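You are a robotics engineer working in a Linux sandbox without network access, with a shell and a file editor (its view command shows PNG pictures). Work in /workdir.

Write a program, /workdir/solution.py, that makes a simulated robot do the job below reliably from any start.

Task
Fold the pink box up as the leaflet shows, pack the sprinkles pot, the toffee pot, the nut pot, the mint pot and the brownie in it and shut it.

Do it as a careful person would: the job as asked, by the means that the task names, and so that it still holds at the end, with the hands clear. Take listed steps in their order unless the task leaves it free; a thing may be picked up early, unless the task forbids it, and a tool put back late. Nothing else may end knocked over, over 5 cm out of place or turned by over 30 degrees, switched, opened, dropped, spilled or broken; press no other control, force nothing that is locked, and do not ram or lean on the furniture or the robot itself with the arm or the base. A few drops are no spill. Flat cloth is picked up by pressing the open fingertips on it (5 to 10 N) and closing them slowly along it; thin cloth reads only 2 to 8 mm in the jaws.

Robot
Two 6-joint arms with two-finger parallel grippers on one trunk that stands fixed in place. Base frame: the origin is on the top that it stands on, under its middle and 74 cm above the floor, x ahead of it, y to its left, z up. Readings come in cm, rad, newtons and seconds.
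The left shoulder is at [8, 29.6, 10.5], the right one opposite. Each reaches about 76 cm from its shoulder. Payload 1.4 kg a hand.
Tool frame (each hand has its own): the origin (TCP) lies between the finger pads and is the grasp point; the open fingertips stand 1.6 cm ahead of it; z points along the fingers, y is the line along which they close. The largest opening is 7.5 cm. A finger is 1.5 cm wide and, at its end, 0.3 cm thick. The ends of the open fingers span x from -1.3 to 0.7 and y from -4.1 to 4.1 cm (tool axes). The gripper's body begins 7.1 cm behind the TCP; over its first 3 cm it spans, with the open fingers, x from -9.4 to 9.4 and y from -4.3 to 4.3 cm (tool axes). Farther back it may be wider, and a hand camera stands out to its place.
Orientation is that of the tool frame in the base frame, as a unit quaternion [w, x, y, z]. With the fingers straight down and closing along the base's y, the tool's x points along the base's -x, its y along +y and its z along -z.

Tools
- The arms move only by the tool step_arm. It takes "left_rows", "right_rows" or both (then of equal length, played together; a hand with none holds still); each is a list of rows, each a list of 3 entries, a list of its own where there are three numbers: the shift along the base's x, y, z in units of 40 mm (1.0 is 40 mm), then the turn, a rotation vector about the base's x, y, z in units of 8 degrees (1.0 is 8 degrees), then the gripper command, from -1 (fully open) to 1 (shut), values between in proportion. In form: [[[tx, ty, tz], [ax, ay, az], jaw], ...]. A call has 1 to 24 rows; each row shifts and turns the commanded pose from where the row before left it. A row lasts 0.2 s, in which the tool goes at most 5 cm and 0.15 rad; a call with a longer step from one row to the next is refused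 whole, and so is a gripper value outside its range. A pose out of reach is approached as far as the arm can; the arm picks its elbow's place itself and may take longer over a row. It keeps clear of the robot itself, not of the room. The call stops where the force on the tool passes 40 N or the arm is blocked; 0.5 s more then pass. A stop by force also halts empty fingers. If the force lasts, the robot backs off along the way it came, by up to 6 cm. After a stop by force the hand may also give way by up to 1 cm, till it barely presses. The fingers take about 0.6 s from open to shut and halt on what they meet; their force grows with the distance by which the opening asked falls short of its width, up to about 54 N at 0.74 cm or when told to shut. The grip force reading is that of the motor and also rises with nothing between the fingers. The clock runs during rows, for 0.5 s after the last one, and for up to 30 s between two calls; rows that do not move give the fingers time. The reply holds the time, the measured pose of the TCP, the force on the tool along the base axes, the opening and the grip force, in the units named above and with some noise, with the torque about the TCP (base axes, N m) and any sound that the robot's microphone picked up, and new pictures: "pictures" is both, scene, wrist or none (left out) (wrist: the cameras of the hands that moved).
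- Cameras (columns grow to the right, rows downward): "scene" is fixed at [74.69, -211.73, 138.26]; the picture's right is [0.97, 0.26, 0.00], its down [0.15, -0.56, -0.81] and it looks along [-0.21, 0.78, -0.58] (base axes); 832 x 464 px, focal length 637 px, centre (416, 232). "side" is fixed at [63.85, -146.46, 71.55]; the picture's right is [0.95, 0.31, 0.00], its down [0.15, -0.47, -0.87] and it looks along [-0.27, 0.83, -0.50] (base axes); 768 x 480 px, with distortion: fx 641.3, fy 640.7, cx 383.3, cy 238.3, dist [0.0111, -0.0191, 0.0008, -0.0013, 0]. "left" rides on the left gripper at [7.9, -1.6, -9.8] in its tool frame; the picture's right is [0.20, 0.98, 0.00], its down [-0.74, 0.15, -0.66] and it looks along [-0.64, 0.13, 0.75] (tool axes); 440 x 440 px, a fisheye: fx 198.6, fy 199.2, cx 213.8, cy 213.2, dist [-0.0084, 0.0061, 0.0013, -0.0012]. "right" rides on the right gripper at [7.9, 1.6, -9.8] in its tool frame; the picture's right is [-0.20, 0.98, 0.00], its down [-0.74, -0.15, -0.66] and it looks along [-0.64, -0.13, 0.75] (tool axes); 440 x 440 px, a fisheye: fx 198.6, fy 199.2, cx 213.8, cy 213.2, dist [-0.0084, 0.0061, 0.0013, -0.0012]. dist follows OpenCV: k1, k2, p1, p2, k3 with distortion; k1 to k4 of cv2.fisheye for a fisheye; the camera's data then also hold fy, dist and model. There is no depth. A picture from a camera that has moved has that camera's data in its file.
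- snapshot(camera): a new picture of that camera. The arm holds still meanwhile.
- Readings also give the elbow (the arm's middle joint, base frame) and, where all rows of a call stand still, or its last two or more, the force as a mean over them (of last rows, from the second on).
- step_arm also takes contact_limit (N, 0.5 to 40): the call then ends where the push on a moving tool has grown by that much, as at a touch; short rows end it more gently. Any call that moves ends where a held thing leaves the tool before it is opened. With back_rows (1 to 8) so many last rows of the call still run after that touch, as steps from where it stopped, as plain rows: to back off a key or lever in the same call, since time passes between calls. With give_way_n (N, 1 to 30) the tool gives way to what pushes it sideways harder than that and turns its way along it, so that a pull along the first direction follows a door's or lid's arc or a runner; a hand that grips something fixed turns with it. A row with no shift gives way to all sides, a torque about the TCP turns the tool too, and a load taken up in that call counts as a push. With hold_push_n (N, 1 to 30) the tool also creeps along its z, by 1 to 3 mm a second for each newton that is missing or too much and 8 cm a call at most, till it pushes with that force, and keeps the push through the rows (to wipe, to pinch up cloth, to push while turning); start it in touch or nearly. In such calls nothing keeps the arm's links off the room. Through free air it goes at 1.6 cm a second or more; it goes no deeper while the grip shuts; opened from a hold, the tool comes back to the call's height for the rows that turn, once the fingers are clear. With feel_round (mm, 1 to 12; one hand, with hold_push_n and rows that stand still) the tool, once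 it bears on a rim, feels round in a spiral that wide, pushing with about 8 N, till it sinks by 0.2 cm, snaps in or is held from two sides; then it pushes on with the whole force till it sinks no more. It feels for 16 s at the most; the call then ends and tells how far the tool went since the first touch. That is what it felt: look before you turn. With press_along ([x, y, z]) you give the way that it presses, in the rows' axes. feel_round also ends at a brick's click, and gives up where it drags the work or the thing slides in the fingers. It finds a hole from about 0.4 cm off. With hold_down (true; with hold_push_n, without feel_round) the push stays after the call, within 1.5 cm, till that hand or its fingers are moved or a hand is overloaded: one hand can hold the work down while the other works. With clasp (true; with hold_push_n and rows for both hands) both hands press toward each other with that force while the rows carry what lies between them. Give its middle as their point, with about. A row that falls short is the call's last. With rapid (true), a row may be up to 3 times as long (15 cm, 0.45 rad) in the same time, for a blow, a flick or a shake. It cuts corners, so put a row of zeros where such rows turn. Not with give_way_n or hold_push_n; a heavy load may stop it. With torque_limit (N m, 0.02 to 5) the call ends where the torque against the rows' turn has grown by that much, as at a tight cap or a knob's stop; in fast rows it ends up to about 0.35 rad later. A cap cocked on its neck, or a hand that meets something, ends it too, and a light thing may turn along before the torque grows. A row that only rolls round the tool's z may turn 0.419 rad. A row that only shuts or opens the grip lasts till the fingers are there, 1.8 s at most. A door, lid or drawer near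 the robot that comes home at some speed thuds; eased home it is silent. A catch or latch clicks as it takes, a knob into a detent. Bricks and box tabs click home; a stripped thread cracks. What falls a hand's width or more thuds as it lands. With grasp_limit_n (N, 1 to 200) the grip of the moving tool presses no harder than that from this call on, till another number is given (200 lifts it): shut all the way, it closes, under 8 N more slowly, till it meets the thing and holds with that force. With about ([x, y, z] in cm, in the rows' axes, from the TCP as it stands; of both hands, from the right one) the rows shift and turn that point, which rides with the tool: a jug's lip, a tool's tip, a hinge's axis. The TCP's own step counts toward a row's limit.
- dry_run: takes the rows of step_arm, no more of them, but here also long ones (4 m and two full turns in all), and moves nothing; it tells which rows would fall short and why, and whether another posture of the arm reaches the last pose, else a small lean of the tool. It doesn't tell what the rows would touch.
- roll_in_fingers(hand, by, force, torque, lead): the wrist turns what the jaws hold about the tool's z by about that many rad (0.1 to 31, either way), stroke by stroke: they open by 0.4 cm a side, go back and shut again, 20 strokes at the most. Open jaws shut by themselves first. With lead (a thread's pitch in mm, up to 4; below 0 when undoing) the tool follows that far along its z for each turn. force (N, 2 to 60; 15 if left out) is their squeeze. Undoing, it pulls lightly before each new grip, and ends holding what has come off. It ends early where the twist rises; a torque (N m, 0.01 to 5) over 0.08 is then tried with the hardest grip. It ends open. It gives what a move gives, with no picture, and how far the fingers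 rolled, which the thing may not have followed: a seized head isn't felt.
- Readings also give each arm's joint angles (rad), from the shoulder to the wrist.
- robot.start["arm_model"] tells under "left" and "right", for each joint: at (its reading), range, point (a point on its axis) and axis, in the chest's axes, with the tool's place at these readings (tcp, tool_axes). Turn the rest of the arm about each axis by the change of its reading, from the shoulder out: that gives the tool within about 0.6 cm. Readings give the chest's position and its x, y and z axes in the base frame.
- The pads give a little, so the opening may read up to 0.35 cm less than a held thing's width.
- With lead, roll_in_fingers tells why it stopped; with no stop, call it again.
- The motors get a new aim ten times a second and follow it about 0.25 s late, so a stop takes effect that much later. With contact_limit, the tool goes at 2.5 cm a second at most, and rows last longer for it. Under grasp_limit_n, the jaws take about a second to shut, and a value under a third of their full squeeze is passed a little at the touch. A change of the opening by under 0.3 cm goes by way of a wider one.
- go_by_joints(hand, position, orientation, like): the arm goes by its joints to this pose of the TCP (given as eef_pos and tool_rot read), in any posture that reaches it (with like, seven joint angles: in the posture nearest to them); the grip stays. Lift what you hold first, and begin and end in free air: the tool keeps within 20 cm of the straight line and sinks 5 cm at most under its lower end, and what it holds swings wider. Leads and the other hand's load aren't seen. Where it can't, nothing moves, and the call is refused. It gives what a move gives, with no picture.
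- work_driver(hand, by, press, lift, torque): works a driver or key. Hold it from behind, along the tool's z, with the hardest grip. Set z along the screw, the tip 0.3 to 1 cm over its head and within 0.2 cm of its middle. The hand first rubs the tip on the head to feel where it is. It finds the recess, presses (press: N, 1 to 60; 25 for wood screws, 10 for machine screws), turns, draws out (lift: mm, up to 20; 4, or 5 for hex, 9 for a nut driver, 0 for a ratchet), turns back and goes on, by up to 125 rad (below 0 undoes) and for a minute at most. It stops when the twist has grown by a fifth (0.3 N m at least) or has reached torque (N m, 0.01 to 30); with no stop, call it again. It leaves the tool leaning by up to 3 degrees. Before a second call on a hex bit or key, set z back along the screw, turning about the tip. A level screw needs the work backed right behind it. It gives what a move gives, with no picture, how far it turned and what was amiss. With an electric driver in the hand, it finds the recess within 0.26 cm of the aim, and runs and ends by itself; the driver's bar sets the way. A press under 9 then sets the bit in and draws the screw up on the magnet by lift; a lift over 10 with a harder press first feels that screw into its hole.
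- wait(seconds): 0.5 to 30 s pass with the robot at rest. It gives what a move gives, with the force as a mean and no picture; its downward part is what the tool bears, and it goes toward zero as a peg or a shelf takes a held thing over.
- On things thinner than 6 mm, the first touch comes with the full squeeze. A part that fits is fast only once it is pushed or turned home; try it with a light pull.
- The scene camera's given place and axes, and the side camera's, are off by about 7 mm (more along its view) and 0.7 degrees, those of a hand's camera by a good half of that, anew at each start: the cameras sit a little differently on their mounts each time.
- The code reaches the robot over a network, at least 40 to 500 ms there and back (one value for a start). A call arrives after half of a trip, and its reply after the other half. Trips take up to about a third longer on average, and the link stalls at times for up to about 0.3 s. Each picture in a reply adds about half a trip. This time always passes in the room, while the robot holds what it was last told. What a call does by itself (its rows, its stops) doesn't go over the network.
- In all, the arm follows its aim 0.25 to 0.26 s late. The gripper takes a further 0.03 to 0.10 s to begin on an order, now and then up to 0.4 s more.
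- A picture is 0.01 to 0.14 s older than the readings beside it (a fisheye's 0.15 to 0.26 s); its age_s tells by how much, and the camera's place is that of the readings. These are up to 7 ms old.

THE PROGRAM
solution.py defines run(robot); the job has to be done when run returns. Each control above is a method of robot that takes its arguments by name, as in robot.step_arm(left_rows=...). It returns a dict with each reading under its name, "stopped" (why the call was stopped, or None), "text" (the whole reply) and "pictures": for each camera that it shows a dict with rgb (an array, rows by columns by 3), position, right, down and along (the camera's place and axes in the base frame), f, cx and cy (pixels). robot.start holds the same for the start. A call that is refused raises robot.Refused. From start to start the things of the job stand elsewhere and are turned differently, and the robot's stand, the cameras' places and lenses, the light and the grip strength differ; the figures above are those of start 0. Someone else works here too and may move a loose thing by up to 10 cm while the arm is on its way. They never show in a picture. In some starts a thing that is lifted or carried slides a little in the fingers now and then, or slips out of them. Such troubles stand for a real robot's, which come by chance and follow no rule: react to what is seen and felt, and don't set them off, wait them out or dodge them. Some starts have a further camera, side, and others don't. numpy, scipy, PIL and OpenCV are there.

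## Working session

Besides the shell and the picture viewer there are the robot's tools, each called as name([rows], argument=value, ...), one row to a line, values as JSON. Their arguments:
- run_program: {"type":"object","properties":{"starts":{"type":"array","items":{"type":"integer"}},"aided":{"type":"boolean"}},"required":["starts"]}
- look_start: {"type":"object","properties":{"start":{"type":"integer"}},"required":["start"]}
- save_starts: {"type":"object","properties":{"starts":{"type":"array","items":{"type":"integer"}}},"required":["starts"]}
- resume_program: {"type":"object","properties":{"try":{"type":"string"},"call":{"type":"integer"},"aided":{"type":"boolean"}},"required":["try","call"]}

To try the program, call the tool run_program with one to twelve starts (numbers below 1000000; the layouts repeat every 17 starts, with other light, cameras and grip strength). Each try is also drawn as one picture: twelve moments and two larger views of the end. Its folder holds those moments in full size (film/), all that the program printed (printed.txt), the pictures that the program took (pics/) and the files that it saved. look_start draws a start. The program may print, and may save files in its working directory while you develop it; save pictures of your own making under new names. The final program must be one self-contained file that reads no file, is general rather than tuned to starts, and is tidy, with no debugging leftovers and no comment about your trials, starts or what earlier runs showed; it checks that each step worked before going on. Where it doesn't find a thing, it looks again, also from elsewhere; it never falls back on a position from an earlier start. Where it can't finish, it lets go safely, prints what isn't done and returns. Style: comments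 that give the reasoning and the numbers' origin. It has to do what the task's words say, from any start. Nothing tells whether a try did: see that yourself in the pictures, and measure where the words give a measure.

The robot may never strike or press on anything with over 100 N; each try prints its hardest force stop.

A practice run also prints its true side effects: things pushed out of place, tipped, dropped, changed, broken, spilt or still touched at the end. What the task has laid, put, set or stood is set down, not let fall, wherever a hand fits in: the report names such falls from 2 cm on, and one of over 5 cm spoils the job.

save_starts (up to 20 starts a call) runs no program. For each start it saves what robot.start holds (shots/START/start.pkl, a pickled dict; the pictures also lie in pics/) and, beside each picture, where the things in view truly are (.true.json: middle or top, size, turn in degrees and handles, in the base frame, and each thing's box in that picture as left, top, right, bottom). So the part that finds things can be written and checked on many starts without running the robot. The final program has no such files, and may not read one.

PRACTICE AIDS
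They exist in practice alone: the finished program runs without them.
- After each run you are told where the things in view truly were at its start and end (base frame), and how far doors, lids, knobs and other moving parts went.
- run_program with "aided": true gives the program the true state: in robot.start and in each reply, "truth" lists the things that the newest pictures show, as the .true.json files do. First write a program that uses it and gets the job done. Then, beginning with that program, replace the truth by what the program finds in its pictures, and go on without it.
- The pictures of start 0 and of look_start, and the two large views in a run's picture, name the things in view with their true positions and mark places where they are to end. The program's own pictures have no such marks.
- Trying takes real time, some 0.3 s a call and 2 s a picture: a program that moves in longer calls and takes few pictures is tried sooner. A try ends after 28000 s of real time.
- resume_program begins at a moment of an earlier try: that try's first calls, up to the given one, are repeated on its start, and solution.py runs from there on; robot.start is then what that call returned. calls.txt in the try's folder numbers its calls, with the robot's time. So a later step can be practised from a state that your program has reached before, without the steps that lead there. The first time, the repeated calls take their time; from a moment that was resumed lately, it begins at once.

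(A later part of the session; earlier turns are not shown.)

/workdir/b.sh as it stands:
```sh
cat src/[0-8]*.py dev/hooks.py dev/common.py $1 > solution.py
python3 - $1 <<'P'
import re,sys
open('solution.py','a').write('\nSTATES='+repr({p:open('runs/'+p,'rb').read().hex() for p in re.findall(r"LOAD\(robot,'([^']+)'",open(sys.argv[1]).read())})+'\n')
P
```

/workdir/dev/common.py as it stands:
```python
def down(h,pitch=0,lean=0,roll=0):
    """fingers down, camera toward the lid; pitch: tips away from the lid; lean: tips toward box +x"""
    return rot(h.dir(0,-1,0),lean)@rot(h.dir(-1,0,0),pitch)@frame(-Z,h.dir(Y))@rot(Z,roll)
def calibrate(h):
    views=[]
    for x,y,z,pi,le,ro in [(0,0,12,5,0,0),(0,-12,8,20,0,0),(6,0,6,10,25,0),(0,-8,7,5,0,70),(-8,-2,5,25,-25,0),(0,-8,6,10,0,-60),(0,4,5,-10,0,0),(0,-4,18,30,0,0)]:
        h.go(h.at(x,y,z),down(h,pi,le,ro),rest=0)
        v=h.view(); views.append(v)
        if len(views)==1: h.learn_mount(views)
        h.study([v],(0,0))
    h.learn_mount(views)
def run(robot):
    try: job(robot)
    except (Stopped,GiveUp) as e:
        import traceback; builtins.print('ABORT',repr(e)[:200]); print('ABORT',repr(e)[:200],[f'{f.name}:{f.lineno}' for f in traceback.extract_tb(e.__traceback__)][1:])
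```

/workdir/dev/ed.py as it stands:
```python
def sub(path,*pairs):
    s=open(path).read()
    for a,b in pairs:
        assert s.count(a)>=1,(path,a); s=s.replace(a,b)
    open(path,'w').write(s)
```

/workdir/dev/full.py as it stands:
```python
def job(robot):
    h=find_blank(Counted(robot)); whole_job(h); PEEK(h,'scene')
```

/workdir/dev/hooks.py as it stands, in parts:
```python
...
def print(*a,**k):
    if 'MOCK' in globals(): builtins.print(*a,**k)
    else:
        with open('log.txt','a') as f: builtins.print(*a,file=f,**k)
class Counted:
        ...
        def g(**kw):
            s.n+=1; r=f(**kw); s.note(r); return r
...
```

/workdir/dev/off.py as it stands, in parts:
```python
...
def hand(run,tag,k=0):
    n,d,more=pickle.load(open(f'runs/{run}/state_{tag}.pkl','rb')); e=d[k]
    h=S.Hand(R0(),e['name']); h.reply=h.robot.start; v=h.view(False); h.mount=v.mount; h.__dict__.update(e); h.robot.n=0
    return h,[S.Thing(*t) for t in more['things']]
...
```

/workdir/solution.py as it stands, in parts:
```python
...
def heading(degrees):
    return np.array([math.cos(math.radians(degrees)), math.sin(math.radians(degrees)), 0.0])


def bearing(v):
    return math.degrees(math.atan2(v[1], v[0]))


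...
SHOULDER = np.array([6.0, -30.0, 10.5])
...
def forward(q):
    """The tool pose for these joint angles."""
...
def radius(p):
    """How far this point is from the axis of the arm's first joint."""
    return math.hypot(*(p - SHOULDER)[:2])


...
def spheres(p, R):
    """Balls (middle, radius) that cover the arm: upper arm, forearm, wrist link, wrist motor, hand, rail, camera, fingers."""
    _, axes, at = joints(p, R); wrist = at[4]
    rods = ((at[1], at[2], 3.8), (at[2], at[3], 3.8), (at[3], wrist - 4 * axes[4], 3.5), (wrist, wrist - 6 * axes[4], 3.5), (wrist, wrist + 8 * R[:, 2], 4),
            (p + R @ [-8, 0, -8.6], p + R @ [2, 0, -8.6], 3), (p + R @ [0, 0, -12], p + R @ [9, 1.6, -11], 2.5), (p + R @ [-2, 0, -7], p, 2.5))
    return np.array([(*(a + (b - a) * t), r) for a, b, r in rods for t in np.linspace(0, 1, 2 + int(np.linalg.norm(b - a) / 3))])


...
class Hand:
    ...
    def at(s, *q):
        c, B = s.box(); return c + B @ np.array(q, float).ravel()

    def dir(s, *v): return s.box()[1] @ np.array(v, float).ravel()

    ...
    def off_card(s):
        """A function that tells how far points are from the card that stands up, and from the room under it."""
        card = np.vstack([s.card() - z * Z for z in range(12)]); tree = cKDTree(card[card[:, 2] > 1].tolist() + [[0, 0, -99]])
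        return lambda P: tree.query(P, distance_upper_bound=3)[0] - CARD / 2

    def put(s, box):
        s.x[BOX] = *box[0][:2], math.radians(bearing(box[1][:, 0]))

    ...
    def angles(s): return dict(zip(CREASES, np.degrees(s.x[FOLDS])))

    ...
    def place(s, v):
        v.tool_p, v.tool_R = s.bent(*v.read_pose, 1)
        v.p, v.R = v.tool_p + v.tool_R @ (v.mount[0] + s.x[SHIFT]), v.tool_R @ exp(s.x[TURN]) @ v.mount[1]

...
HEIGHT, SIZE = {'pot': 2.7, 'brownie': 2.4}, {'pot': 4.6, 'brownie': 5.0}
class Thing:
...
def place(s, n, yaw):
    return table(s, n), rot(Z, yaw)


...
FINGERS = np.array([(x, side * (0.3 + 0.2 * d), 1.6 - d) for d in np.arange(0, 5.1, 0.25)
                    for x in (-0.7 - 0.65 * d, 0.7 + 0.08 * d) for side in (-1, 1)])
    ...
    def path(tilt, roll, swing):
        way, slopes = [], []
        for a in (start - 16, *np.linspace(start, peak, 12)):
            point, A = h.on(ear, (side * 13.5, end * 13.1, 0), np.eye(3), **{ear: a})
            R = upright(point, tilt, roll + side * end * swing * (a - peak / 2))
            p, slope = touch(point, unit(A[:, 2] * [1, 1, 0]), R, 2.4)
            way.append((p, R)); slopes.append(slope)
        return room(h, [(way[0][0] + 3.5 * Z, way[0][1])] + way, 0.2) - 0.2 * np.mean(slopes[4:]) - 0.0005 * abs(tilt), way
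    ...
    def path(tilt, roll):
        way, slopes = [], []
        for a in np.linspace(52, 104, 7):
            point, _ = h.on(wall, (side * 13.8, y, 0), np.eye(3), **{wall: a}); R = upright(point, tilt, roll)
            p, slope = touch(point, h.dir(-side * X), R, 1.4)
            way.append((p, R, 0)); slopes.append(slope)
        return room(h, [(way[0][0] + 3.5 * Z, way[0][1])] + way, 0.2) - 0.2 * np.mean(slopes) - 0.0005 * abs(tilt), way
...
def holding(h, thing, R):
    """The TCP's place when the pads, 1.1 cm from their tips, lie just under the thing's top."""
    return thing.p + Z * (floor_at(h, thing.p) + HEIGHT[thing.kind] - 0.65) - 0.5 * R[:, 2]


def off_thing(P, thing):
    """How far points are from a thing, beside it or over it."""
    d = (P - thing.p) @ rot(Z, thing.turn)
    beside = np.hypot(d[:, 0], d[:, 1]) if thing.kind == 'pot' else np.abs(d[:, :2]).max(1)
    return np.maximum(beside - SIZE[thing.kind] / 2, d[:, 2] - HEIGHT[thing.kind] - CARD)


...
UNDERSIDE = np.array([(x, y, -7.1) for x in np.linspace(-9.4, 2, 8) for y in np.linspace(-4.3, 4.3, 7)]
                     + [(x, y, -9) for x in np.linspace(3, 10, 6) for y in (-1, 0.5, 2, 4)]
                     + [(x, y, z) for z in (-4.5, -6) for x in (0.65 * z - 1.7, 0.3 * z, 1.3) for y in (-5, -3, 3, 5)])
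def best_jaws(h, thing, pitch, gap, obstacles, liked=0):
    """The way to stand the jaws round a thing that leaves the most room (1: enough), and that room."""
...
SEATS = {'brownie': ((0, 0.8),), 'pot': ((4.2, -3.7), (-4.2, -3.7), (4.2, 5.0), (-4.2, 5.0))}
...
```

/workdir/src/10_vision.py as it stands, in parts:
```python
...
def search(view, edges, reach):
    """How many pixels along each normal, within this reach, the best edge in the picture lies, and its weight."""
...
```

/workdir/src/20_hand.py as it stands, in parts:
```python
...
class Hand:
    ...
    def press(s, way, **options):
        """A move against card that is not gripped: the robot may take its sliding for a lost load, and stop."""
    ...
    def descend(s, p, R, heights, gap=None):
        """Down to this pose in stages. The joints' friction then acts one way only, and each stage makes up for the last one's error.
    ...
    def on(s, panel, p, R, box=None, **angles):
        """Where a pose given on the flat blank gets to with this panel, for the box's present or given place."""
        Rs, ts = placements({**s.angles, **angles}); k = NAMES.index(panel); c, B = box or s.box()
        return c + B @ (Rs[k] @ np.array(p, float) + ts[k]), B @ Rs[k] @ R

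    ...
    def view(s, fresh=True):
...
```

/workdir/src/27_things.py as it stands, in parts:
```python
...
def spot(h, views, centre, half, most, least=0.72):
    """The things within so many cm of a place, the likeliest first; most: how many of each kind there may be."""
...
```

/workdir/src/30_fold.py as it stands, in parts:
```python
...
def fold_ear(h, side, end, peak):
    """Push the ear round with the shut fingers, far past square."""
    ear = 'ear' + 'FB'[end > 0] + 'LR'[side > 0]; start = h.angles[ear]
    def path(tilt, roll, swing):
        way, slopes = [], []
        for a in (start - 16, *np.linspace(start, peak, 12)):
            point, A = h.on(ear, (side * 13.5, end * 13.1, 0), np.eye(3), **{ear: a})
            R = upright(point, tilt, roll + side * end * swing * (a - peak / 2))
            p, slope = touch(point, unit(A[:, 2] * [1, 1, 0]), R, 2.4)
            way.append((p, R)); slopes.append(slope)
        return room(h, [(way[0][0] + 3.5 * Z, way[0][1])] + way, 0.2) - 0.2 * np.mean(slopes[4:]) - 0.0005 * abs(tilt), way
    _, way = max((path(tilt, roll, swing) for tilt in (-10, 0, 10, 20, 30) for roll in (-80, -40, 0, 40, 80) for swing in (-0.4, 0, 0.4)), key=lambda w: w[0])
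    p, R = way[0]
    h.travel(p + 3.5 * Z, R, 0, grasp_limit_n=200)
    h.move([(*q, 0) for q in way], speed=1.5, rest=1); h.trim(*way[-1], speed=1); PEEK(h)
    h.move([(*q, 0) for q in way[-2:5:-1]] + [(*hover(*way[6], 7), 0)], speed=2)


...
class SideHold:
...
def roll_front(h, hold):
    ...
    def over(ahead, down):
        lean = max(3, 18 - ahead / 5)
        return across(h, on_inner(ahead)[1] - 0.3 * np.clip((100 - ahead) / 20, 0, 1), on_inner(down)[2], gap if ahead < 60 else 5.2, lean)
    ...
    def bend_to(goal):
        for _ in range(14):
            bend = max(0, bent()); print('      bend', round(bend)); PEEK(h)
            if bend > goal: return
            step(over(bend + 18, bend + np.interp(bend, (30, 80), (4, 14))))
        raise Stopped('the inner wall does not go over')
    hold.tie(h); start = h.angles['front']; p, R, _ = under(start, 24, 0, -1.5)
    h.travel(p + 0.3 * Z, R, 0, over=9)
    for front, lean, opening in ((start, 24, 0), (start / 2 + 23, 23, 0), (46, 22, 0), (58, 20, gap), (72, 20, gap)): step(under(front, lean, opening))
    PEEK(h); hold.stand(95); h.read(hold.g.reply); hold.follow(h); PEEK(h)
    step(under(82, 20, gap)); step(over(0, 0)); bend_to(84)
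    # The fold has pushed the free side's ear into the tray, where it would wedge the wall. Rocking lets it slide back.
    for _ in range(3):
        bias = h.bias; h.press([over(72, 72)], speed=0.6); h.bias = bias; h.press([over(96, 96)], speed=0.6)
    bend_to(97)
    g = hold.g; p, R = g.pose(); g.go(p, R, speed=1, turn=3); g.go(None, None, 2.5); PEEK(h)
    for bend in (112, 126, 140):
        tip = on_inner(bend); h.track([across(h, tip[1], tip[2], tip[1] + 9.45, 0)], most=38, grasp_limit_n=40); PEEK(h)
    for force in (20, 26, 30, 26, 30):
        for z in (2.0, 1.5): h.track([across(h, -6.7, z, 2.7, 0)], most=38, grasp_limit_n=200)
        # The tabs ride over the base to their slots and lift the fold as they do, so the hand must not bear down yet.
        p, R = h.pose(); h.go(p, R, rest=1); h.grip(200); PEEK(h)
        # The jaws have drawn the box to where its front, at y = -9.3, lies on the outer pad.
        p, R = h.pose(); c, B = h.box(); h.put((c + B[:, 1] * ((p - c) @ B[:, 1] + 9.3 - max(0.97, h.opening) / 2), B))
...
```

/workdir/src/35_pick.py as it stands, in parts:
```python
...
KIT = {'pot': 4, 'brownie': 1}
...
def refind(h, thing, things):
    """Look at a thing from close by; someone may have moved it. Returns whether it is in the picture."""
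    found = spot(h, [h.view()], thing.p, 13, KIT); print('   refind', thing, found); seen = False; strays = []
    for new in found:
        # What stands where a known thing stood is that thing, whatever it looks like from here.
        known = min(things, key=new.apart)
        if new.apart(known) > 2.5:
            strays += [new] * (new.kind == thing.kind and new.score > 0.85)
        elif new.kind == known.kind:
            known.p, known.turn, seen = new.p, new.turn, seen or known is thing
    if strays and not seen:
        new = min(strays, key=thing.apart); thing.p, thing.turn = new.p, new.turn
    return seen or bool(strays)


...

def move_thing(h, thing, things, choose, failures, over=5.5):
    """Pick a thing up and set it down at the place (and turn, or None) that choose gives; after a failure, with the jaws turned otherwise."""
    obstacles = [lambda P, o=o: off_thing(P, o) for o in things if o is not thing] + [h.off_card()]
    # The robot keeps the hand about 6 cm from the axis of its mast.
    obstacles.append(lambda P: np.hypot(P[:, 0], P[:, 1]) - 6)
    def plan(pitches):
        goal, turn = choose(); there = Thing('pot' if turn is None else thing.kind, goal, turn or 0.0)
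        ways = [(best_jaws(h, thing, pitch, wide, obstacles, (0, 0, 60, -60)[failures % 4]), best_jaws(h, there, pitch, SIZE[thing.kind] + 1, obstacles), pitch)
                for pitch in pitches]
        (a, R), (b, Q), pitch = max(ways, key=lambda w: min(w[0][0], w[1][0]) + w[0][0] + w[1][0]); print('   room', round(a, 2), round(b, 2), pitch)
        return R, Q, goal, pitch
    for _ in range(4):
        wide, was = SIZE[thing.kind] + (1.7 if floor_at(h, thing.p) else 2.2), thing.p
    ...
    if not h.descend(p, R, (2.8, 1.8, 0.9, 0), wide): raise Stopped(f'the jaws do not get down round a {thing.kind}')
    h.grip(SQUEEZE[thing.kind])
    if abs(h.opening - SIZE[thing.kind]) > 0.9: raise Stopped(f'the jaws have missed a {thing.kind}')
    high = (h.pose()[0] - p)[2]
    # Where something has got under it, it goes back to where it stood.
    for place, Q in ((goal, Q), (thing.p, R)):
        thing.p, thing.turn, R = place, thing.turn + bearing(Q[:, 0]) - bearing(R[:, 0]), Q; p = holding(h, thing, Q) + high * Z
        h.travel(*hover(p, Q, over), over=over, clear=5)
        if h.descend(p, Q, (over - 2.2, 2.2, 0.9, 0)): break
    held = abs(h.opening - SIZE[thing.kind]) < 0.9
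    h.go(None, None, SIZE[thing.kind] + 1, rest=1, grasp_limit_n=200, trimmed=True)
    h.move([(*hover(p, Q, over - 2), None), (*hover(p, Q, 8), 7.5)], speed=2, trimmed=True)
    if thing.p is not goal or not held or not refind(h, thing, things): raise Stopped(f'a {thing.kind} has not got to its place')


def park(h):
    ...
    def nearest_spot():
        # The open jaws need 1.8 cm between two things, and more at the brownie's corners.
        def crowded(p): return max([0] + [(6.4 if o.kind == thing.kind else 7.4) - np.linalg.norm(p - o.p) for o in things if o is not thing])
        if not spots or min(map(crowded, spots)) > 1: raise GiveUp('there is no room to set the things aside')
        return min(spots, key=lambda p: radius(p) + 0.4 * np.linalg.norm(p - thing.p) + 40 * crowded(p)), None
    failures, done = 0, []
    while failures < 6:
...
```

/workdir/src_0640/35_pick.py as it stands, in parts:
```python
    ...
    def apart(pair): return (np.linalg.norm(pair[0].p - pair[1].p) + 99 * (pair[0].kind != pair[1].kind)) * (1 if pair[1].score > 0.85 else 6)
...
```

```bash
cd /workdir && cat dev/mock.py; grep -B3 -A3 "!! thing" runs/077_start55/log.txt | cut -c1-200; for s in 61 51 64 58 57; do awk '/saved tray/{f=1} f{print}' runs/077_start$s/log.txt | grep -E "fit |peek|saved" | python3 -c "
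import sys,re
o=[];last=None
for l in sys.stdin:
    if 'saved' in l: o.append('|'+l.split()[2]); continue
    t=l.split('T:')[-1]; g=lambda n:(re.search(n+r'=(-?\d+)',t) or [0,'-'])[1]
    s=g('sideL')+'/'+g('sideR')
    if s!=last and s!='-/-': o.append(l.split()[0]+':'+s); last=s
print(' '.join(o))"; done
```

```text
import sys,copy; sys.path.insert(0,'dev'); sys.path.insert(0,'.')
import numpy as np, cam
from scipy.spatial.transform import Rotation as Rot
import io,contextlib,solution
class Mock:
    mock=1
    class Refused(Exception): pass
    def __init__(s,n,box=None):
        s.start=cam.start(n); s.start['truth']=list(cam.truth(n).values()); s.r=dict(s.start); s.r['text']=''; s.r['stopped']=None
        if box:
            for t in s.start['truth']:
                if t['name']=='pink box': t['centre']=[box[0],box[1],0.2]; t['yaw']=box[2]
    def step_arm(s,**kw):
        s.r=dict(s.r); s.lim=kw.get('grasp_limit_n',getattr(s,'lim',200))
        for h in ('left','right'):
            for t,a,j in kw.get(h+'_rows') or []:
                assert np.linalg.norm(t)*4<=5 and np.linalg.norm(a)*8<=8.59,(t,a)
                s.r[h+'_eef_pos']=list(np.array(s.r[h+'_eef_pos'])+4*np.array(t))
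                q=s.r[h+'_tool_rot']; q=(Rot.from_rotvec(np.radians(a)*8)*Rot.from_quat([q[1],q[2],q[3],q[0]])).as_quat()
                s.r[h+'_tool_rot']=[q[3],q[0],q[1],q[2]]; s.r[h+'_opening']=max(0.25,round((1-j)*3.75,2)); s.r[h+'_grip_force']=40*(j==1)
                if j==1 and s.lim in (8,12): s.r[h+'_opening']=4.7
        return s.r
    def snapshot(s,**kw): return s.r
    def wait(s,**kw): return s.r
    def go_by_joints(s,**kw): return s.r
def study(s,views,moved=None,**unsure):
    s.expect(**{n:g[0] for n,g in unsure.items()}); return [dict(hit=np.ones(300,bool),plain=np.ones(300,bool),score=300) for v in views]
solution.Hand.study=study; solution.Hand.learn_mount=lambda s,v:None
solution.MOCK=1
THINGS=[solution.Thing('pot' if n.endswith('pot') else n,np.array(t['centre']),t['yaw'],1) for n,t in cam.truth(int(sys.argv[1])).items() if n.endswith(' pot') or n=='brownie']
LEAF={2:(40.6,18.6,-39),7:(38.5,22.1,-53),8:(36.4,24.2,-47),10:(40.6,15.1,-39),11:(35.7,24.2,-47),13:(37.1,22.1,-49),0:(34.5,22.8,-47),4:(26.3,21.4,-39),5:(28.2,24.9,-47),6:(40.1,24.2,-47),9:(42.2,17.2,-37),12:(38,23.5,-45),16:(33.8,21.4,-49),3:(38,23.5,-41)}
def fl(h,views):
    a,b,y=LEAF.get(int(sys.argv[1])%17,(36,22,-45)); h.leaflet=solution.table(a,b),solution.rot(solution.Z,y),21.3
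solution.find_leaflet=fl; solution.bare=lambda h,v,p,t:p@solution.table(0,1)<20 or p@solution.table(1,0)<20
solution.spot=lambda h,views,c,half,most,**k:[] if sys._getframe(1).f_code.co_name=='is_shut' else [t if half>20 or half==9 else copy.copy(t) for t in THINGS if np.abs(t.p[:2]-np.array(c)[:2]).max()<half+2*(half==9)]
solution.pink_places=lambda views,a,box,cm,deg:[(np.array([*T['centre'][:2],0]),solution.rot(solution.Z,T['yaw']))] if not a else [box]
T=cam.truth(int(sys.argv[1]))['pink box']
L0=solution.LOAD
def LOAD(robot,path):
    hands=L0(robot,path); r=robot.r
    for h in hands:
        r[h.name+'_eef_pos']=list(h.M@h.cmd[0]); q=Rot.from_matrix(h.M@h.cmd[1]@h.M).as_quat(); r[h.name+'_tool_rot']=[q[3],*q[:3]]
    for h in hands: h.read(r)
    THINGS[:]=solution.THINGS
    return hands
solution.LOAD=LOAD
C0=solution.carry
def carry(h,*a,**k):
    c,B=h.box(); C0(h,*a,**k); d,D=h.box()
    for t in THINGS:
        if np.abs(B.T@(t.p-c)).max()<9: t.p=d+D@B.T@(t.p-c)
solution.carry=carry; solution.seat_tabs0=solution.seat_tabs
solution.seat_tabs=lambda h:solution.seat_tabs0(h) or True
f=io.StringIO()
try:
    with contextlib.redirect_stdout(f): solution.run(Mock(int(sys.argv[1]),list(map(float,sys.argv[2:])) or None))
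finally:
    for l in f.getvalue().split('\n'):
        if '!!' in l or 'ABORT' in l or l.startswith(('plan','   room','FAILED','DONE','===')): print(l)
print('mock done')
#248r fold_ears:1696  t=547 box[-0.18 -5.85 10.95] err[-0.18  0.14 -0.04] r[0.4 0.  0.7] F[ 1. -3.  1.] o=7.49/7.50 g=0.2  
#249    fit r 164/168+172/272 130/138+162/245 A=1.8 box[ 37.4 -38.8] 45.8 earFL=95~0.5 sideL=61~0.9 | T: BOX[38.6,-38.9,0.2] 46 tilt0 earFL=96 sideL=59 sideR=66
#250r fold_ear:1231   t=554 box[ 13.47 -11.79   7.13] err[-0.4   0.14  0.24] r[0.5 0.3 0.3] F[0. 1. 1.] o=0.01/0.00 g=45.7  
   !! thing -0.6 right fold_ear:1232
#251r fold_ear:1232   t=559 box[ 8.51 -4.29  4.  ] err[-0.48  0.02  0.05] r[ 0.7  0.5 -0.6] F[-2.  0.  1.] o=0.01/0.00 g=45.6  
#252r fold_ear:1232   t=560 box[ 8.93 -4.22  3.93] err[-0.53  0.1   0.03] r[ 0.8  0.8 -0.5] F[-2.  0.  1.] o=0.01/0.00 g=46.0  
#253    peek BOX[38.6,-38.9,0.2] 46 tilt0 earBR=88 earFR=172 sideR=51
|tray #388:89/89 #402:89/- |far #411:-/89 #419:89/- #433:-/89 #468:89/- #476:-/89 #492:89/- #511:-/89 #553:89/- |edges #557:89/89 #596:-/89 #602:92/89 #634:-/89 #640:92/89
|tray #439:89/89 #453:-/89 |far #468:89/- #483:-/89 #508:89/- #524:-/89 #540:89/- #574:-/89 #580:89/- |edges #584:89/89 |packed #682:90/89 |close #699:90/- #728:-/89 #744:90/89
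|tray #369:89/89 #383:89/- |far #392:-/89 #400:89/- #415:-/89 #442:89/- #458:-/89 #474:89/- #509:-/89 #515:89/- |edges #519:89/89
|tray #402:89/89 #416:-/89 |far #460:89/- #468:-/89 #484:89/- #505:-/89 #526:89/- |edges #530:89/89
|tray #356:89/89 #370:-/89 |far #387:90/- #402:-/89 #408:90/- #423:-/89 #437:89/- #445:-/89 #461:89/- #497:-/89 #503:89/- |edges #507:89/89
```

```bash
cd /workdir && awk '/saved edges/{f=1} f{print}' runs/077_start61/log.txt | cut -c1-200 | sed -n 1,20p; ls runs/077_start61/pics | awk -F_ '$1>=555 && $1<=602' | grep png | tr '\n' ' '; awk '/saved edges/{f=1} f{print}' runs/077_start55/log.txt | cut -c1-200 | grep -E "!!|room" | head -20; tail -5 runs/077_start55/log.txt | cut -c1-200
```

```text
=== saved edges at call 553
#554r fill:1751       t=1125 box[ 0.38  0.3  12.07] err[0.38 0.27 0.1 ] r[ 0.5 -0.8 -0.8] F[-1.  4. -1.] o=7.48/7.50 g=0.1  
#556r fill:1751       t=1131 box[-0.01  0.21 11.8 ] err[-0.02  0.18 -0.18] r[ 0.9  0.4 -0.2] F[ 0. -2.  1.] o=7.48/7.50 g=0.2  
#557    fit r 55/60+71/197 48/54+116/240 A=1.5 box[ 47.6 -66.9] 49.0  | T: BOX[49.6,-66.2,0.2] 50 tilt0 earBL=91 earBR=89 earFL=90 earFR=90 front=90 inner=99 sideL=89 sideR=89 top=80
   room 0.85 0.53 30
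#559r move_thing:1458 t=1140 box[28.25  8.71  8.82] err[-0.18  0.19 -0.13] r[ 1.4  0.7 -1.5] F[ 3. -6.  1.] o=7.48/7.50 g=0.0  
   refind brownie(70.6,14.3,98|0.86) [pot(79.6,7.6,-12|0.95), brownie(70.8,14.7,97|0.95), pot(78.6,14.7,-12|0.94)]
   room 0.94 0.53 30
#561r move_thing:1464 t=1142 box[28.66  8.28  5.81] err[-0.46  0.44 -0.04] r[ 1.3  0.6 -0.5] F[ 2. -4.  0.] o=7.48/7.50 g=0.1  
#562r move_thing:1465 t=1143 box[28.83  8.07  5.03] err[-0.3   0.23  0.07] r[ 0.9  0.4 -0.4] F[ 2. -3.  1.] o=7.48/7.50 g=0.0  
#563r move_thing:1465 t=1144 box[29.29  7.93  3.83] err[-0.13  0.32 -0.06] r[ 1.3  0.5 -0.5] F[ 2. -4.  0.] o=7.48/7.50 g=0.1  
#564r move_thing:1465 t=1145 box[29.2   7.82  2.83] err[-0.05  0.29 -0.28] r[ 1.4  0.5 -0.6] F[ 2. -6.  0.] o=7.48/7.50 g=0.0  
#565r move_thing:1465 t=1146 box[29.22  7.81  2.27] err[ 0.05  0.26 -0.18] r[ 1.3  0.5 -0.7] F[ 3. -4.  0.] o=7.48/7.50 g=0.0  
#566r grip:629        t=1147 box[29.19  7.79  2.23] err[ 0.04  0.21 -0.19] r[ 1.   0.2 -0.7] F[ 4. -6.  1.] o=6.0/0.00 g=0.0  
#568r move_thing:1472 t=1153 box[ 0.48  0.92 10.9 ] err[ 0.31 -0.09 -0.22] r[ 0.2 -0.5  0.6] F[-0.  0. -2.] o=4.98/0.00 g=10.0  
#569r move_thing:1473 t=1154 box[0.52 1.53 9.55] err[ 0.34  0.53 -0.23] r[ 1.6 -0.5  0.4] F[ 1. -5.  1.] o=4.98/0.00 g=10.0  
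#570r move_thing:1473 t=1155 box[0.16 0.73 5.36] err[0.33 0.25 0.45] r[ 0.4 -0.8  0. ] F[0. 2. 1.] o=4.98/0.00 g=9.9  
#571r move_thing:1473 t=1156 box[0.22 1.01 3.16] err[0.38 0.25 0.22] r[ 0.6 -0.6 -0.3] F[-1.  6. -1.] o=4.98/0.00 g=10.5  
#572r move_thing:1473 t=1157 box[0.02 1.03 2.66] err[0.22 0.27 0.4 ] r[ 0.5 -0.1 -0.8] F[ 0. -4.  6.] o=4.98/0.00 g=10.4  
#573r move_thing:1475 t=1158 box[-0.06  0.98  2.49] err[0.15 0.19 0.25] r[ 0.2 -0.  -0.9] F[ 1. -1.  0.] o=5.99/6.00 g=0.0  
558_side.png 561_right.png 564_right.png 579_side.png 582_right.png 586_right.png 601_side.png    room 0.84 0.23 40
   room 0.82 0.23 40
   room 0.32 0.47 50
   room 0.13 0.47 50
   room 0.89 0.68 45
   room 0.79 0.68 45
   room 0.95 0.28 20
   room 0.9 0.3 25
#579r move_thing:1473 t=1238 box[4.14 5.07 4.21] err[-0.29  0.35  0.33] r[ 0.9 -0.6  0.1] F[-1.  0.  2.] o=4.51/0.00 g=9.9  
#580r move_thing:1473 t=1239 box[4.14 5.28 2.94] err[-0.31  0.4   0.33] r[ 0.7 -0.1  0.1] F[ 0. -1.  8.] o=4.51/0.00 g=9.7  
#581r move_thing:1475 t=1240 box[4.19 5.12 2.84] err[-0.26  0.22  0.25] r[ 0.2 -0.   0.1] F[-0.  1.  2.] o=5.6/5.60 g=0.0  
#582r move_thing:1476 t=1242 box[4.25 4.81 9.3 ] err[-0.21 -0.06  0.1 ] r[-0.3 -0.1 -0. ] F[-0.  3. -1.] o=7.51/7.50 g=0.1  
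   refind pot(75.3,-6.0,288|0.91) [brownie(79.7,-10.3,92|0.96), pot(75.0,-6.2,-12|0.95), pot(84.1,-5.8,-12|0.95), pot(84.0,-13.8,-12|0.92), pot(83.4,1.8,-12|0.72)]
```

```bash
cd /workdir; cat dev/off.py; cat dev/t21.py | head -30
```

```text
import sys,glob,json,pickle,cv2; sys.path.insert(0,'dev'); sys.path.insert(0,'.')
import numpy as np, cam, solution as S
S.MOCK=1
class R0:
    Refused=Exception; robot=type("Mock",(),{})()
    def __init__(s): s.start=cam.start(9)
def hand(run,tag,k=0):
    n,d,more=pickle.load(open(f'runs/{run}/state_{tag}.pkl','rb')); e=d[k]
    h=S.Hand(R0(),e['name']); h.reply=h.robot.start; v=h.view(False); h.mount=v.mount; h.__dict__.update(e); h.robot.n=0
    return h,[S.Thing(*t) for t in more['things']]
def view(h,path,opening=7.5):
    pic=json.load(open(path[:-4]+'.json')); pic['rgb']=cv2.imread(path)[...,::-1].copy()
    for k in('position','right','down','along'): pic[k]=np.array(pic[k])
    told=S.Camera(h.picture(pic)); R=told.R@h.mount[1].T; h.read_R=R; h.read_p=told.p-R@h.mount[0]; h.opening=opening
    h.reply={'pictures':{h.name:pic}}; return h.view(False)
import sys; sys.path.insert(0,'dev')
from off import *
from solution import *
h,_=hand('076_start45','edges'); g,_=hand('076_start45','edges',1); h.other=g; g.other=h; h.put(FAR)
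g.body=spheres(*forward([.26,-0.37, 1.94, 1.07, math.pi / 2, 0]))
T=[Thing('brownie',h.at(0,.9,0),bearing(h.dir(1,1,0)))]+[Thing('pot',h.at(*s,0)) for s in SEATS['pot']]
oc=h.off_card()
for t in T[1:]:
  print('seat',in_box(h,t))
  for pitch in range(0,50,10):
    home=bearing(SHOULDER-t.p); out=[]
    for roll in range(-100,101,10):
        R=jaws(home+roll,pitch); p=holding(h,t,R); F=p+(FINGERS+np.sign(FINGERS*Y)*5.6/2)@R.T; U=p+UNDERSIDE@R.T
        v=(oc(F).min(),oc(U).min(),min(off_thing(F,o).min() for o in T if o is not t),margin(p+3*Z,R)*10,margin(p,R)*10)
        out.append((min(v),roll,np.round(v,1)))
    out.sort(key=lambda o:-o[0]); print('  ',pitch,[(o[1],o[2]) for o in out[:3]])
```

```bash
cd /workdir && sh b.sh dev/full.py && cat > dev/t22.py <<'E'
import sys; sys.path.insert(0,'dev')
from off import *
from solution import *
for run in ('077_start61','077_start55'):
  h,_=hand(run,'edges'); g,_=hand(run,'edges',1); h.other=g; g.other=h
  g.body=spheres(*forward([.26,-0.37, 1.94, 1.07, math.pi / 2, 0]))
  print(run,{k:round(v) for k,v in h.angles.items()})
  for st in [(78,-11,48),(70,-9,45),(62,-6,45),(54,-1,45),(47.3,-3.5,33),(52,-5,33),(56,-6,30)]:
    h.put(place(*st)); out=[]
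    T=[Thing('brownie',h.at(0,.8,0),bearing(h.dir(1,1,0)))]+[Thing('pot',h.at(*s,0)) for s in SEATS['pot']]
    oc=h.off_card()
    for t in T:
        obs=[lambda P,o=o: off_thing(P,o) for o in T if o is not t and t.kind=='pot']+[oc]
        r=[(best_jaws(h,t,p,SIZE[t.kind]+1,obs),p) for p in range(0,55,5)]
        (a,R),p=max(r,key=lambda w:w[0][0]); P=holding(h,t,R)
        F=P+np.vstack([FINGERS+np.sign(FINGERS*Y)*(SIZE[t.kind]+1)/2,UNDERSIDE])@R.T
        out.append(f"{a:.2f}@{p} c{oc(F).min():.1f} r{radius(P):.0f}")
    print(st,' | '.join(out))
E
python3 dev/t22.py
```

```text
077_start61 {'front': 89, 'top': 89, 'inner': 91, 'back': 13, 'lid': -1, 'flap': 86, 'sideL': 90, 'earFL': 90, 'earBL': 93, 'wingL': 91, 'sideR': 90, 'earFR': 90, 'earBR': 91, 'wingR': 99}
(78, -11, 48) 0.94@25 c1.6 r52 | 0.44@35 c0.5 r57 | 0.59@35 c0.8 r56 | 0.24@35 c0.3 r48 | 0.24@35 c0.4 r48
(70, -9, 45) 0.98@15 cinf r44 | 0.73@30 c0.9 r50 | 0.71@25 c0.8 r48 | 0.61@0 c0.6 r41 | 0.49@0 c0.5 r40
(62, -6, 45) 0.98@15 cinf r37 | 0.75@30 c0.9 r43 | 0.68@35 c0.8 r41 | 0.50@0 c0.6 r35 | 0.58@0 c0.6 r32
(54, -1, 45) 0.99@15 cinf r32 | 0.76@30 c0.9 r38 | 0.67@25 c0.8 r34 | 0.60@0 c0.7 r31 | 0.54@0 c0.6 r26
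(47.3, -3.5, 33) 1.00@15 cinf r25 | 0.77@35 c1.0 r31 | 0.70@0 c0.9 r26 | 0.64@0 c0.7 r26 | 0.48@0 c0.5 r19
(52, -5, 33) 0.99@15 cinf r28 | 0.74@30 c0.9 r34 | 0.70@0 c0.9 r30 | 0.63@0 c0.7 r28 | 0.50@0 c0.5 r23
(56, -6, 30) 0.99@15 cinf r32 | 0.75@30 c0.9 r38 | 0.69@0 c0.9 r34 | 0.53@0 c0.6 r31 | 0.51@0 c0.5 r26
077_start55 {'front': 89, 'top': 89, 'inner': 91, 'back': 14, 'lid': -1, 'flap': 87, 'sideL': 90, 'earFL': 90, 'earBL': 95, 'wingL': 89, 'sideR': 90, 'earFR': 90, 'earBR': 92, 'wingR': 100}
(78, -11, 48) 0.94@25 c1.6 r52 | 0.40@35 c0.4 r57 | 0.58@35 c0.7 r56 | 0.20@35 c0.2 r48 | 0.24@35 c0.4 r48
(70, -9, 45) 0.98@15 cinf r44 | 0.74@30 c0.9 r50 | 0.71@25 c0.8 r48 | 0.50@0 c0.6 r41 | 0.49@0 c0.5 r40
(62, -6, 45) 0.98@15 cinf r37 | 0.74@30 c0.9 r43 | 0.68@25 c0.8 r41 | 0.40@0 c0.5 r35 | 0.49@0 c0.5 r32
(54, -1, 45) 0.99@15 cinf r32 | 0.76@30 c0.9 r38 | 0.67@25 c0.8 r34 | 0.54@0 c0.6 r31 | 0.54@0 c0.6 r26
(47.3, -3.5, 33) 1.00@15 cinf r25 | 0.76@30 c0.9 r31 | 0.70@0 c0.9 r26 | 0.55@0 c0.6 r26 | 0.48@0 c0.5 r19
(52, -5, 33) 0.99@15 cinf r28 | 0.73@30 c0.8 r34 | 0.70@0 c0.9 r30 | 0.57@0 c0.6 r28 | 0.50@0 c0.5 r23
(56, -6, 30) 0.99@15 cinf r32 | 0.75@30 c0.9 r38 | 0.70@0 c0.9 r34 | 0.43@35 c0.6 r31 | 0.46@0 c0.5 r26
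```

```bash
cd /workdir && cat > dev/t22.py <<'E'
import sys; sys.path.insert(0,'dev')
from off import *
from solution import *
for run in ('077_start61',):
  h,_=hand(run,'edges'); g,_=hand(run,'edges',1); h.other=g; g.other=h
  g.body=spheres(*forward([.26,-0.37, 1.94, 1.07, math.pi / 2, 0]))
  for st in [(78,-11,48),(72,-9,45),(66,-8,45),(66,-8,25),(60,-5,45),(60,-5,20),(54,-1,45),(47.3,-3.5,33),(54,-5,20),(56,-6,5)]:
    h.put(place(*st)); out=[]
    T=[Thing('brownie',h.at(0,.8,0),bearing(h.dir(1,1,0)))]+[Thing('pot',h.at(*s,0)) for s in SEATS['pot']]
    oc=h.off_card()
    for t in T:
        obs=[lambda P,o=o: off_thing(P,o) for o in T if o is not t and t.kind=='pot']+[oc]
        r=[best_jaws(h,t,p,SIZE[t.kind]+1,obs)[0]+.003*abs(p-15) for p in (5,15,25,35,45)]
        out.append(' '.join(f'{a:5.2f}' for a in r))
    print(f'{str(st):16s}',' |'.join(out))
print('pick room by radius & pitch')
for r in (35,40,45,50,53,56,59,62):
    t=Thing('pot',SHOULDER*[1,1,0]+r*heading(-18)); h.put(place(47,-3,33))
    print(r,' '.join(f'{best_jaws(h,t,p,6.8,[])[0]+.003*abs(p-15):5.2f}' for p in range(0,55,5)))
E
python3 dev/t22.py
```

```text
(78, -11, 48)    -2.68 -2.68  0.97  0.36  0.06 |-2.65 -2.65 -2.65  0.50  0.32 |-2.65 -2.65 -2.44  0.65  0.17 |-0.16  0.19  0.22  0.30  0.13 |-0.08  0.15  0.20  0.30  0.15
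(72, -9, 45)      0.91  0.98  0.98  0.35  0.07 |-2.65 -1.02  0.74  0.77  0.21 |-2.61  0.22  0.74  0.60  0.29 | 0.45  0.19  0.14  0.25  0.09 | 0.37  0.22  0.13  0.21  0.13
(66, -8, 45)      0.98  0.98  0.98  0.35  0.07 | 0.63  0.66  0.76  0.74  0.15 | 0.55  0.51  0.73  0.53  0.25 | 0.46  0.16  0.20  0.31  0.06 | 0.39  0.11  0.16  0.27  0.17
(66, -8, 25)      0.99  0.99  0.99  0.34  0.08 | 0.44  0.55  0.76  0.81  0.19 | 0.68  0.55  0.72  0.52  0.24 | 0.41  0.11  0.36  0.65  0.08 | 0.54  0.18  0.19  0.28  0.12
(60, -5, 45)      0.98  0.98  0.98  0.34  0.07 | 0.56  0.56  0.75  0.75  0.30 | 0.53  0.60  0.71  0.73  0.17 | 0.53  0.18  0.21  0.28  0.11 | 0.38  0.20  0.13  0.18  0.14
(60, -5, 20)      1.00  1.00  1.00  0.33  0.09 | 0.61  0.58  0.77  0.83  0.16 | 0.69  0.42  0.71  0.50  0.24 | 0.35  0.19  0.33  0.69  0.08 | 0.38  0.18  0.10  0.17  0.16
(54, -1, 45)      0.99  0.99  0.99  0.34  0.08 | 0.57  0.61  0.75  0.72  0.30 | 0.68  0.59  0.70  0.73  0.20 | 0.44  0.13  0.31  0.47  0.11 | 0.39  0.14  0.12  0.22  0.11
(47.3, -3.5, 33)  1.00  1.00  1.00  0.33  0.09 | 0.60  0.57  0.77  0.83  0.17 | 0.69  0.46  0.70  0.71  0.17 | 0.51  0.16  0.29  0.61  0.12 | 0.39  0.18  0.10  0.17  0.06
(54, -5, 20)      1.00  1.00  1.00  0.32  0.09 | 0.60  0.66  0.76  0.66  0.34 | 0.71  0.47  0.70  0.58  0.20 | 0.46  0.14  0.27  0.58  0.13 | 0.48  0.14  0.19  0.29  0.15
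(56, -6, 5)       0.99  0.99  0.99  0.27  0.09 | 0.60  0.66  0.77  0.64  0.28 | 0.72  0.47  0.64  0.71  0.23 | 0.23  0.22  0.33  0.63  0.13 | 0.37  0.16  0.09  0.15  0.17
pick room by radius & pitch
35  1.00  1.00  1.00  1.00  1.00  1.00  1.00  1.00  1.00  1.00  0.53
40  1.00  1.00  1.00  1.00  1.00  1.00  1.00  1.00  1.00  1.00  0.53
45  0.96  1.00  1.00  1.00  1.00  1.00  1.00  1.00  1.00  1.00  0.53
50 -0.69 -1.50 -2.51  0.93  1.00  1.00  1.00  1.00  1.00  1.00  0.53
53 -2.65 -2.65 -2.65 -2.65  0.83  1.00  1.00  1.00  1.00  1.00  0.53
56 -2.65 -2.65 -2.65 -2.65 -2.65  0.45  1.00  1.00  1.00  1.00  0.53
59 -2.65 -2.65 -2.65 -2.65 -2.65 -2.65 -2.48  0.96  1.00  1.00  0.53
62 -2.65 -2.65 -2.65 -2.65 -2.65 -2.65 -2.65 -2.65  0.86  1.00  0.53
```

```bash
cd /workdir && cat > dev/t22.py <<'E'
import sys; sys.path.insert(0,'dev')
from off import *
from solution import *
h,_=hand('077_start61','edges'); g,_=hand('077_start61','edges',1); h.other=g; g.other=h
g.body=spheres(*forward([.26,-0.37, 1.94, 1.07, math.pi / 2, 0]))
for yb,x,yf,yk in ((0.2,4.2,-3.9,4.3),(0.1,3.9,-4.0,4.2)):
  print(yb,x,yf,yk,'gap',(x+yk-yb)/2**.5-4.8)
  for st in [(78,-11,48),(66,-8,45),(47.3,-3.5,33)]:
    h.put(place(*st)); out=[]
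    T=[Thing('brownie',h.at(0,yb,0),bearing(h.dir(1,1,0)))]+[Thing('pot',h.at(*s,0)) for s in ((x,yf),(-x,yf),(x,yk),(-x,yk))]
    oc=h.off_card()
    for t in T:
        obs=[lambda P,o=o: off_thing(P,o) for o in T if o is not t and t.kind=='pot']+[oc]
        r=[best_jaws(h,t,p,SIZE[t.kind]+.7,obs)[0]+.003*abs(p-15) for p in (5,15,25,30,35,40)]
        out.append(' '.join(f'{max(a,-.9):4.1f}' for a in r))
    print(f'{str(st):16s}',' |'.join(out))
E
python3 dev/t22.py
```

```text
0.2 4.2 -3.9 4.3 gap 1.0689862838483446
(78, -11, 48)    -0.9 -0.9  0.9  0.8  0.4  0.2 |-0.9 -0.9 -0.9  0.4  0.7  0.5 |-0.9 -0.9 -0.9  0.4  0.7  0.3 |-0.3  0.3  0.3  0.3  0.4  0.3 |-0.0  0.3  0.2  0.3  0.3  0.2
(66, -8, 45)      1.0  1.0  1.0  0.8  0.4  0.2 | 0.5  0.6  0.7  0.8  0.7  0.5 | 0.5  0.5  0.7  0.6  0.7  0.5 | 0.7  0.4  0.5  0.3  0.4  0.3 | 0.7  0.3  0.2  0.2  0.3  0.1
(47.3, -3.5, 33)  1.0  1.0  1.0  0.8  0.4  0.3 | 0.5  0.5  0.8  0.8  0.8  0.4 | 0.7  0.4  0.7  0.7  0.8  0.3 | 0.6  0.5  0.6  0.7  0.7  0.3 | 0.7  0.2  0.2  0.2  0.3  0.2
0.1 3.9 -4.0 4.2 gap 0.8568542494923799
(78, -11, 48)    -0.9 -0.9  0.9  0.7  0.4  0.3 |-0.9 -0.9 -0.9  0.4  0.5  0.4 |-0.9 -0.9 -0.9  0.5  0.7  0.5 |-0.4  0.4  0.3  0.2  0.3  0.3 | 0.0  0.5  0.3  0.3  0.4  0.2
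(66, -8, 45)      1.0  1.0  0.9  0.7  0.3  0.3 | 0.3  0.6  0.8  0.8  0.5  0.4 | 0.4  0.5  0.8  0.8  0.7  0.3 | 0.8  0.5  0.6  0.2  0.4  0.2 | 0.8  0.6  0.3  0.3  0.4  0.3
(47.3, -3.5, 33)  1.0  1.0  1.0  0.8  0.3  0.3 | 0.4  0.5  0.8  0.8  0.8  0.5 | 0.7  0.4  0.7  0.8  0.7  0.5 | 0.8  0.5  0.8  0.7  0.7  0.3 | 0.8  0.4  0.2  0.2  0.2  0.3
```

```bash
cd /workdir && cp -r src src_0810 && python3 - <<'E'
import sys; sys.path.insert(0,'dev')
from ed import sub
sub('src/30_fold.py',
("""    ear = 'ear' + 'FB'[end > 0] + 'LR'[side > 0]; start = h.angles[ear]
""","""    ear, wall = 'ear' + 'FB'[end > 0] + 'LR'[side > 0], 'side' + 'LR'[side > 0]; start = h.angles[ear]
"""),
("""            point, A = h.on(ear, (side * 13.5, end * 13.1, 0), np.eye(3), **{ear: a})
""","""            # The push ends as on a wall at 73 degrees: farther out it would bend the wall's crease open again.
            point, A = h.on(ear, (side * 13.5, end * 13.1, 0), np.eye(3), **{ear: a, wall: np.interp(a, (110, peak), (h.angles[wall], 73))})
"""),
("""    for _ in range(3):
        bias = h.bias; h.press([over(72, 72)], speed=0.6); h.bias = bias; h.press([over(96, 96)], speed=0.6)
    bend_to(97)
""","""    for stroke in range(9):
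        bias = h.bias; h.press([over(72, 72)], speed=0.6); h.bias = bias; h.press([over(96, 96)], speed=0.6)
        if stroke > 1 and h.force[2] < 10: break
    bend_to(97)
"""))
sub('src/35_pick.py',
("""    found = spot(h, [h.view()], thing.p, 13, KIT); print('   refind', thing, found); seen = False; strays = []
    for new in found:
        # What stands where a known thing stood is that thing, whatever it looks like from here.
        known = min(things, key=new.apart)
        if new.apart(known) > 2.5:
            strays += [new] * (new.kind == thing.kind and new.score > 0.85)
        elif new.kind == known.kind:
            known.p, known.turn, seen = new.p, new.turn, seen or known is thing
    if strays and not seen:
        new = min(strays, key=thing.apart); thing.p, thing.turn = new.p, new.turn
    return seen or bool(strays)
""","""    view = h.view(); found = spot(h, [view], thing.p, 13, KIT); print('   refind', thing, found); seen, strays = [], []
    for new in found:
        known = min(things, key=new.apart)
        if new.apart(known) > 3.2:
            if new.score > 0.85: strays.append(new)
        elif known not in seen:
            # What stands where a known thing stood is that thing, even if a glint makes it look like the other kind.
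            if new.kind != known.kind: new = (spot(h, [view], new.p, 1.5, {known.kind: 1}, 0.5) + [known])[0]
            known.p, known.turn = new.p, new.turn; seen.append(known)
    if thing in seen: return True
    for new in sorted(strays, key=lambda new: (new.kind != thing.kind, new.apart(thing)))[:1]:
        for new in spot(h, [view], new.p, 1.5, {thing.kind: 1}):
            thing.p, thing.turn = new.p, new.turn
            return True
    return False
"""),
('''def move_thing(h, thing, things, choose, failures, over=5.5):
    """Pick a thing up and set it down at the place (and turn, or None) that choose gives; after a failure, with the jaws turned otherwise."""
''','''def move_thing(h, thing, things, goals, failures, over=5.5):
    """Pick a thing up and set it down; after a failure, with the jaws turned otherwise.
    goals() lists the places for it, each with its turn (None: any) and what it counts less than the first."""
'''),
("""        goal, turn = choose(); there = Thing('pot' if turn is None else thing.kind, goal, turn or 0.0)
        ways = [(best_jaws(h, thing, pitch, wide, obstacles, (0, 0, 60, -60)[failures % 4]), best_jaws(h, there, pitch, SIZE[thing.kind] + 1, obstacles), pitch)
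                for pitch in pitches]
        (a, R), (b, Q), pitch = max(ways, key=lambda w: min(w[0][0], w[1][0]) + w[0][0] + w[1][0]); print('   room', round(a, 2), round(b, 2), pitch)
        return R, Q, goal, pitch
""","""        ways, places = [], goals()
        for pitch in pitches:
            a, R = best_jaws(h, thing, pitch, wide, obstacles, (0, 0, 60, -60)[failures % 4])
            for goal, turn, less in places:
                b, Q = best_jaws(h, Thing('pot' if turn is None else thing.kind, goal, turn or 0.0), pitch, loose, obstacles)
                ways.append((min(a, b) + a + b - less, R, Q, goal, pitch, a, b, less))
        w = max(ways, key=lambda w: w[0]); print('   room', np.round(w[4:], 2))
        return w[1:5]
    loose = SIZE[thing.kind] + 0.8
"""),
("""        if h.descend(p, Q, (over - 2.2, 2.2, 0.9, 0)): break
""","""        # The last correction comes while it is still over the others.
        if h.descend(p, Q, [z for z in (7.3, 5, 3.2, 1.9, 0.9, 0) if z < over]): break
"""),
("SIZE[thing.kind] + 1, rest=1, grasp","loose, rest=1, grasp"),
("""        return min(spots, key=lambda p: radius(p) + 0.4 * np.linalg.norm(p - thing.p) + 40 * crowded(p)), None
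""","""        return [(min(spots, key=lambda p: radius(p) + 0.4 * np.linalg.norm(p - thing.p) + 40 * crowded(p)), None, 0)]
"""),
("[z for z in (7.3, 5, 3.2, 1.9, 0.9, 0) if z < over]","[z for z in (7.3, 4.9, 3.2, 1.9, 0.9, 0) if z < over - 1]"))
E
cat dev/ed.py; grep -n "def CHECK" -A3 dev/hooks.py | head
```

```text
def sub(path,*pairs):
    s=open(path).read()
    for a,b in pairs:
        assert s.count(a)>=1,(path,a); s=s.replace(a,b)
    open(path,'w').write(s)
24:def CHECK(h,steps):
25-    if steps:
26-        c=min((h.off_other(p,R),k) for k,(p,R,g) in enumerate(steps))
27-        if c[0]<3: print('   !! other arm',round(c[0],1),'row',c[1],'of',len(steps),h.name,where())
```

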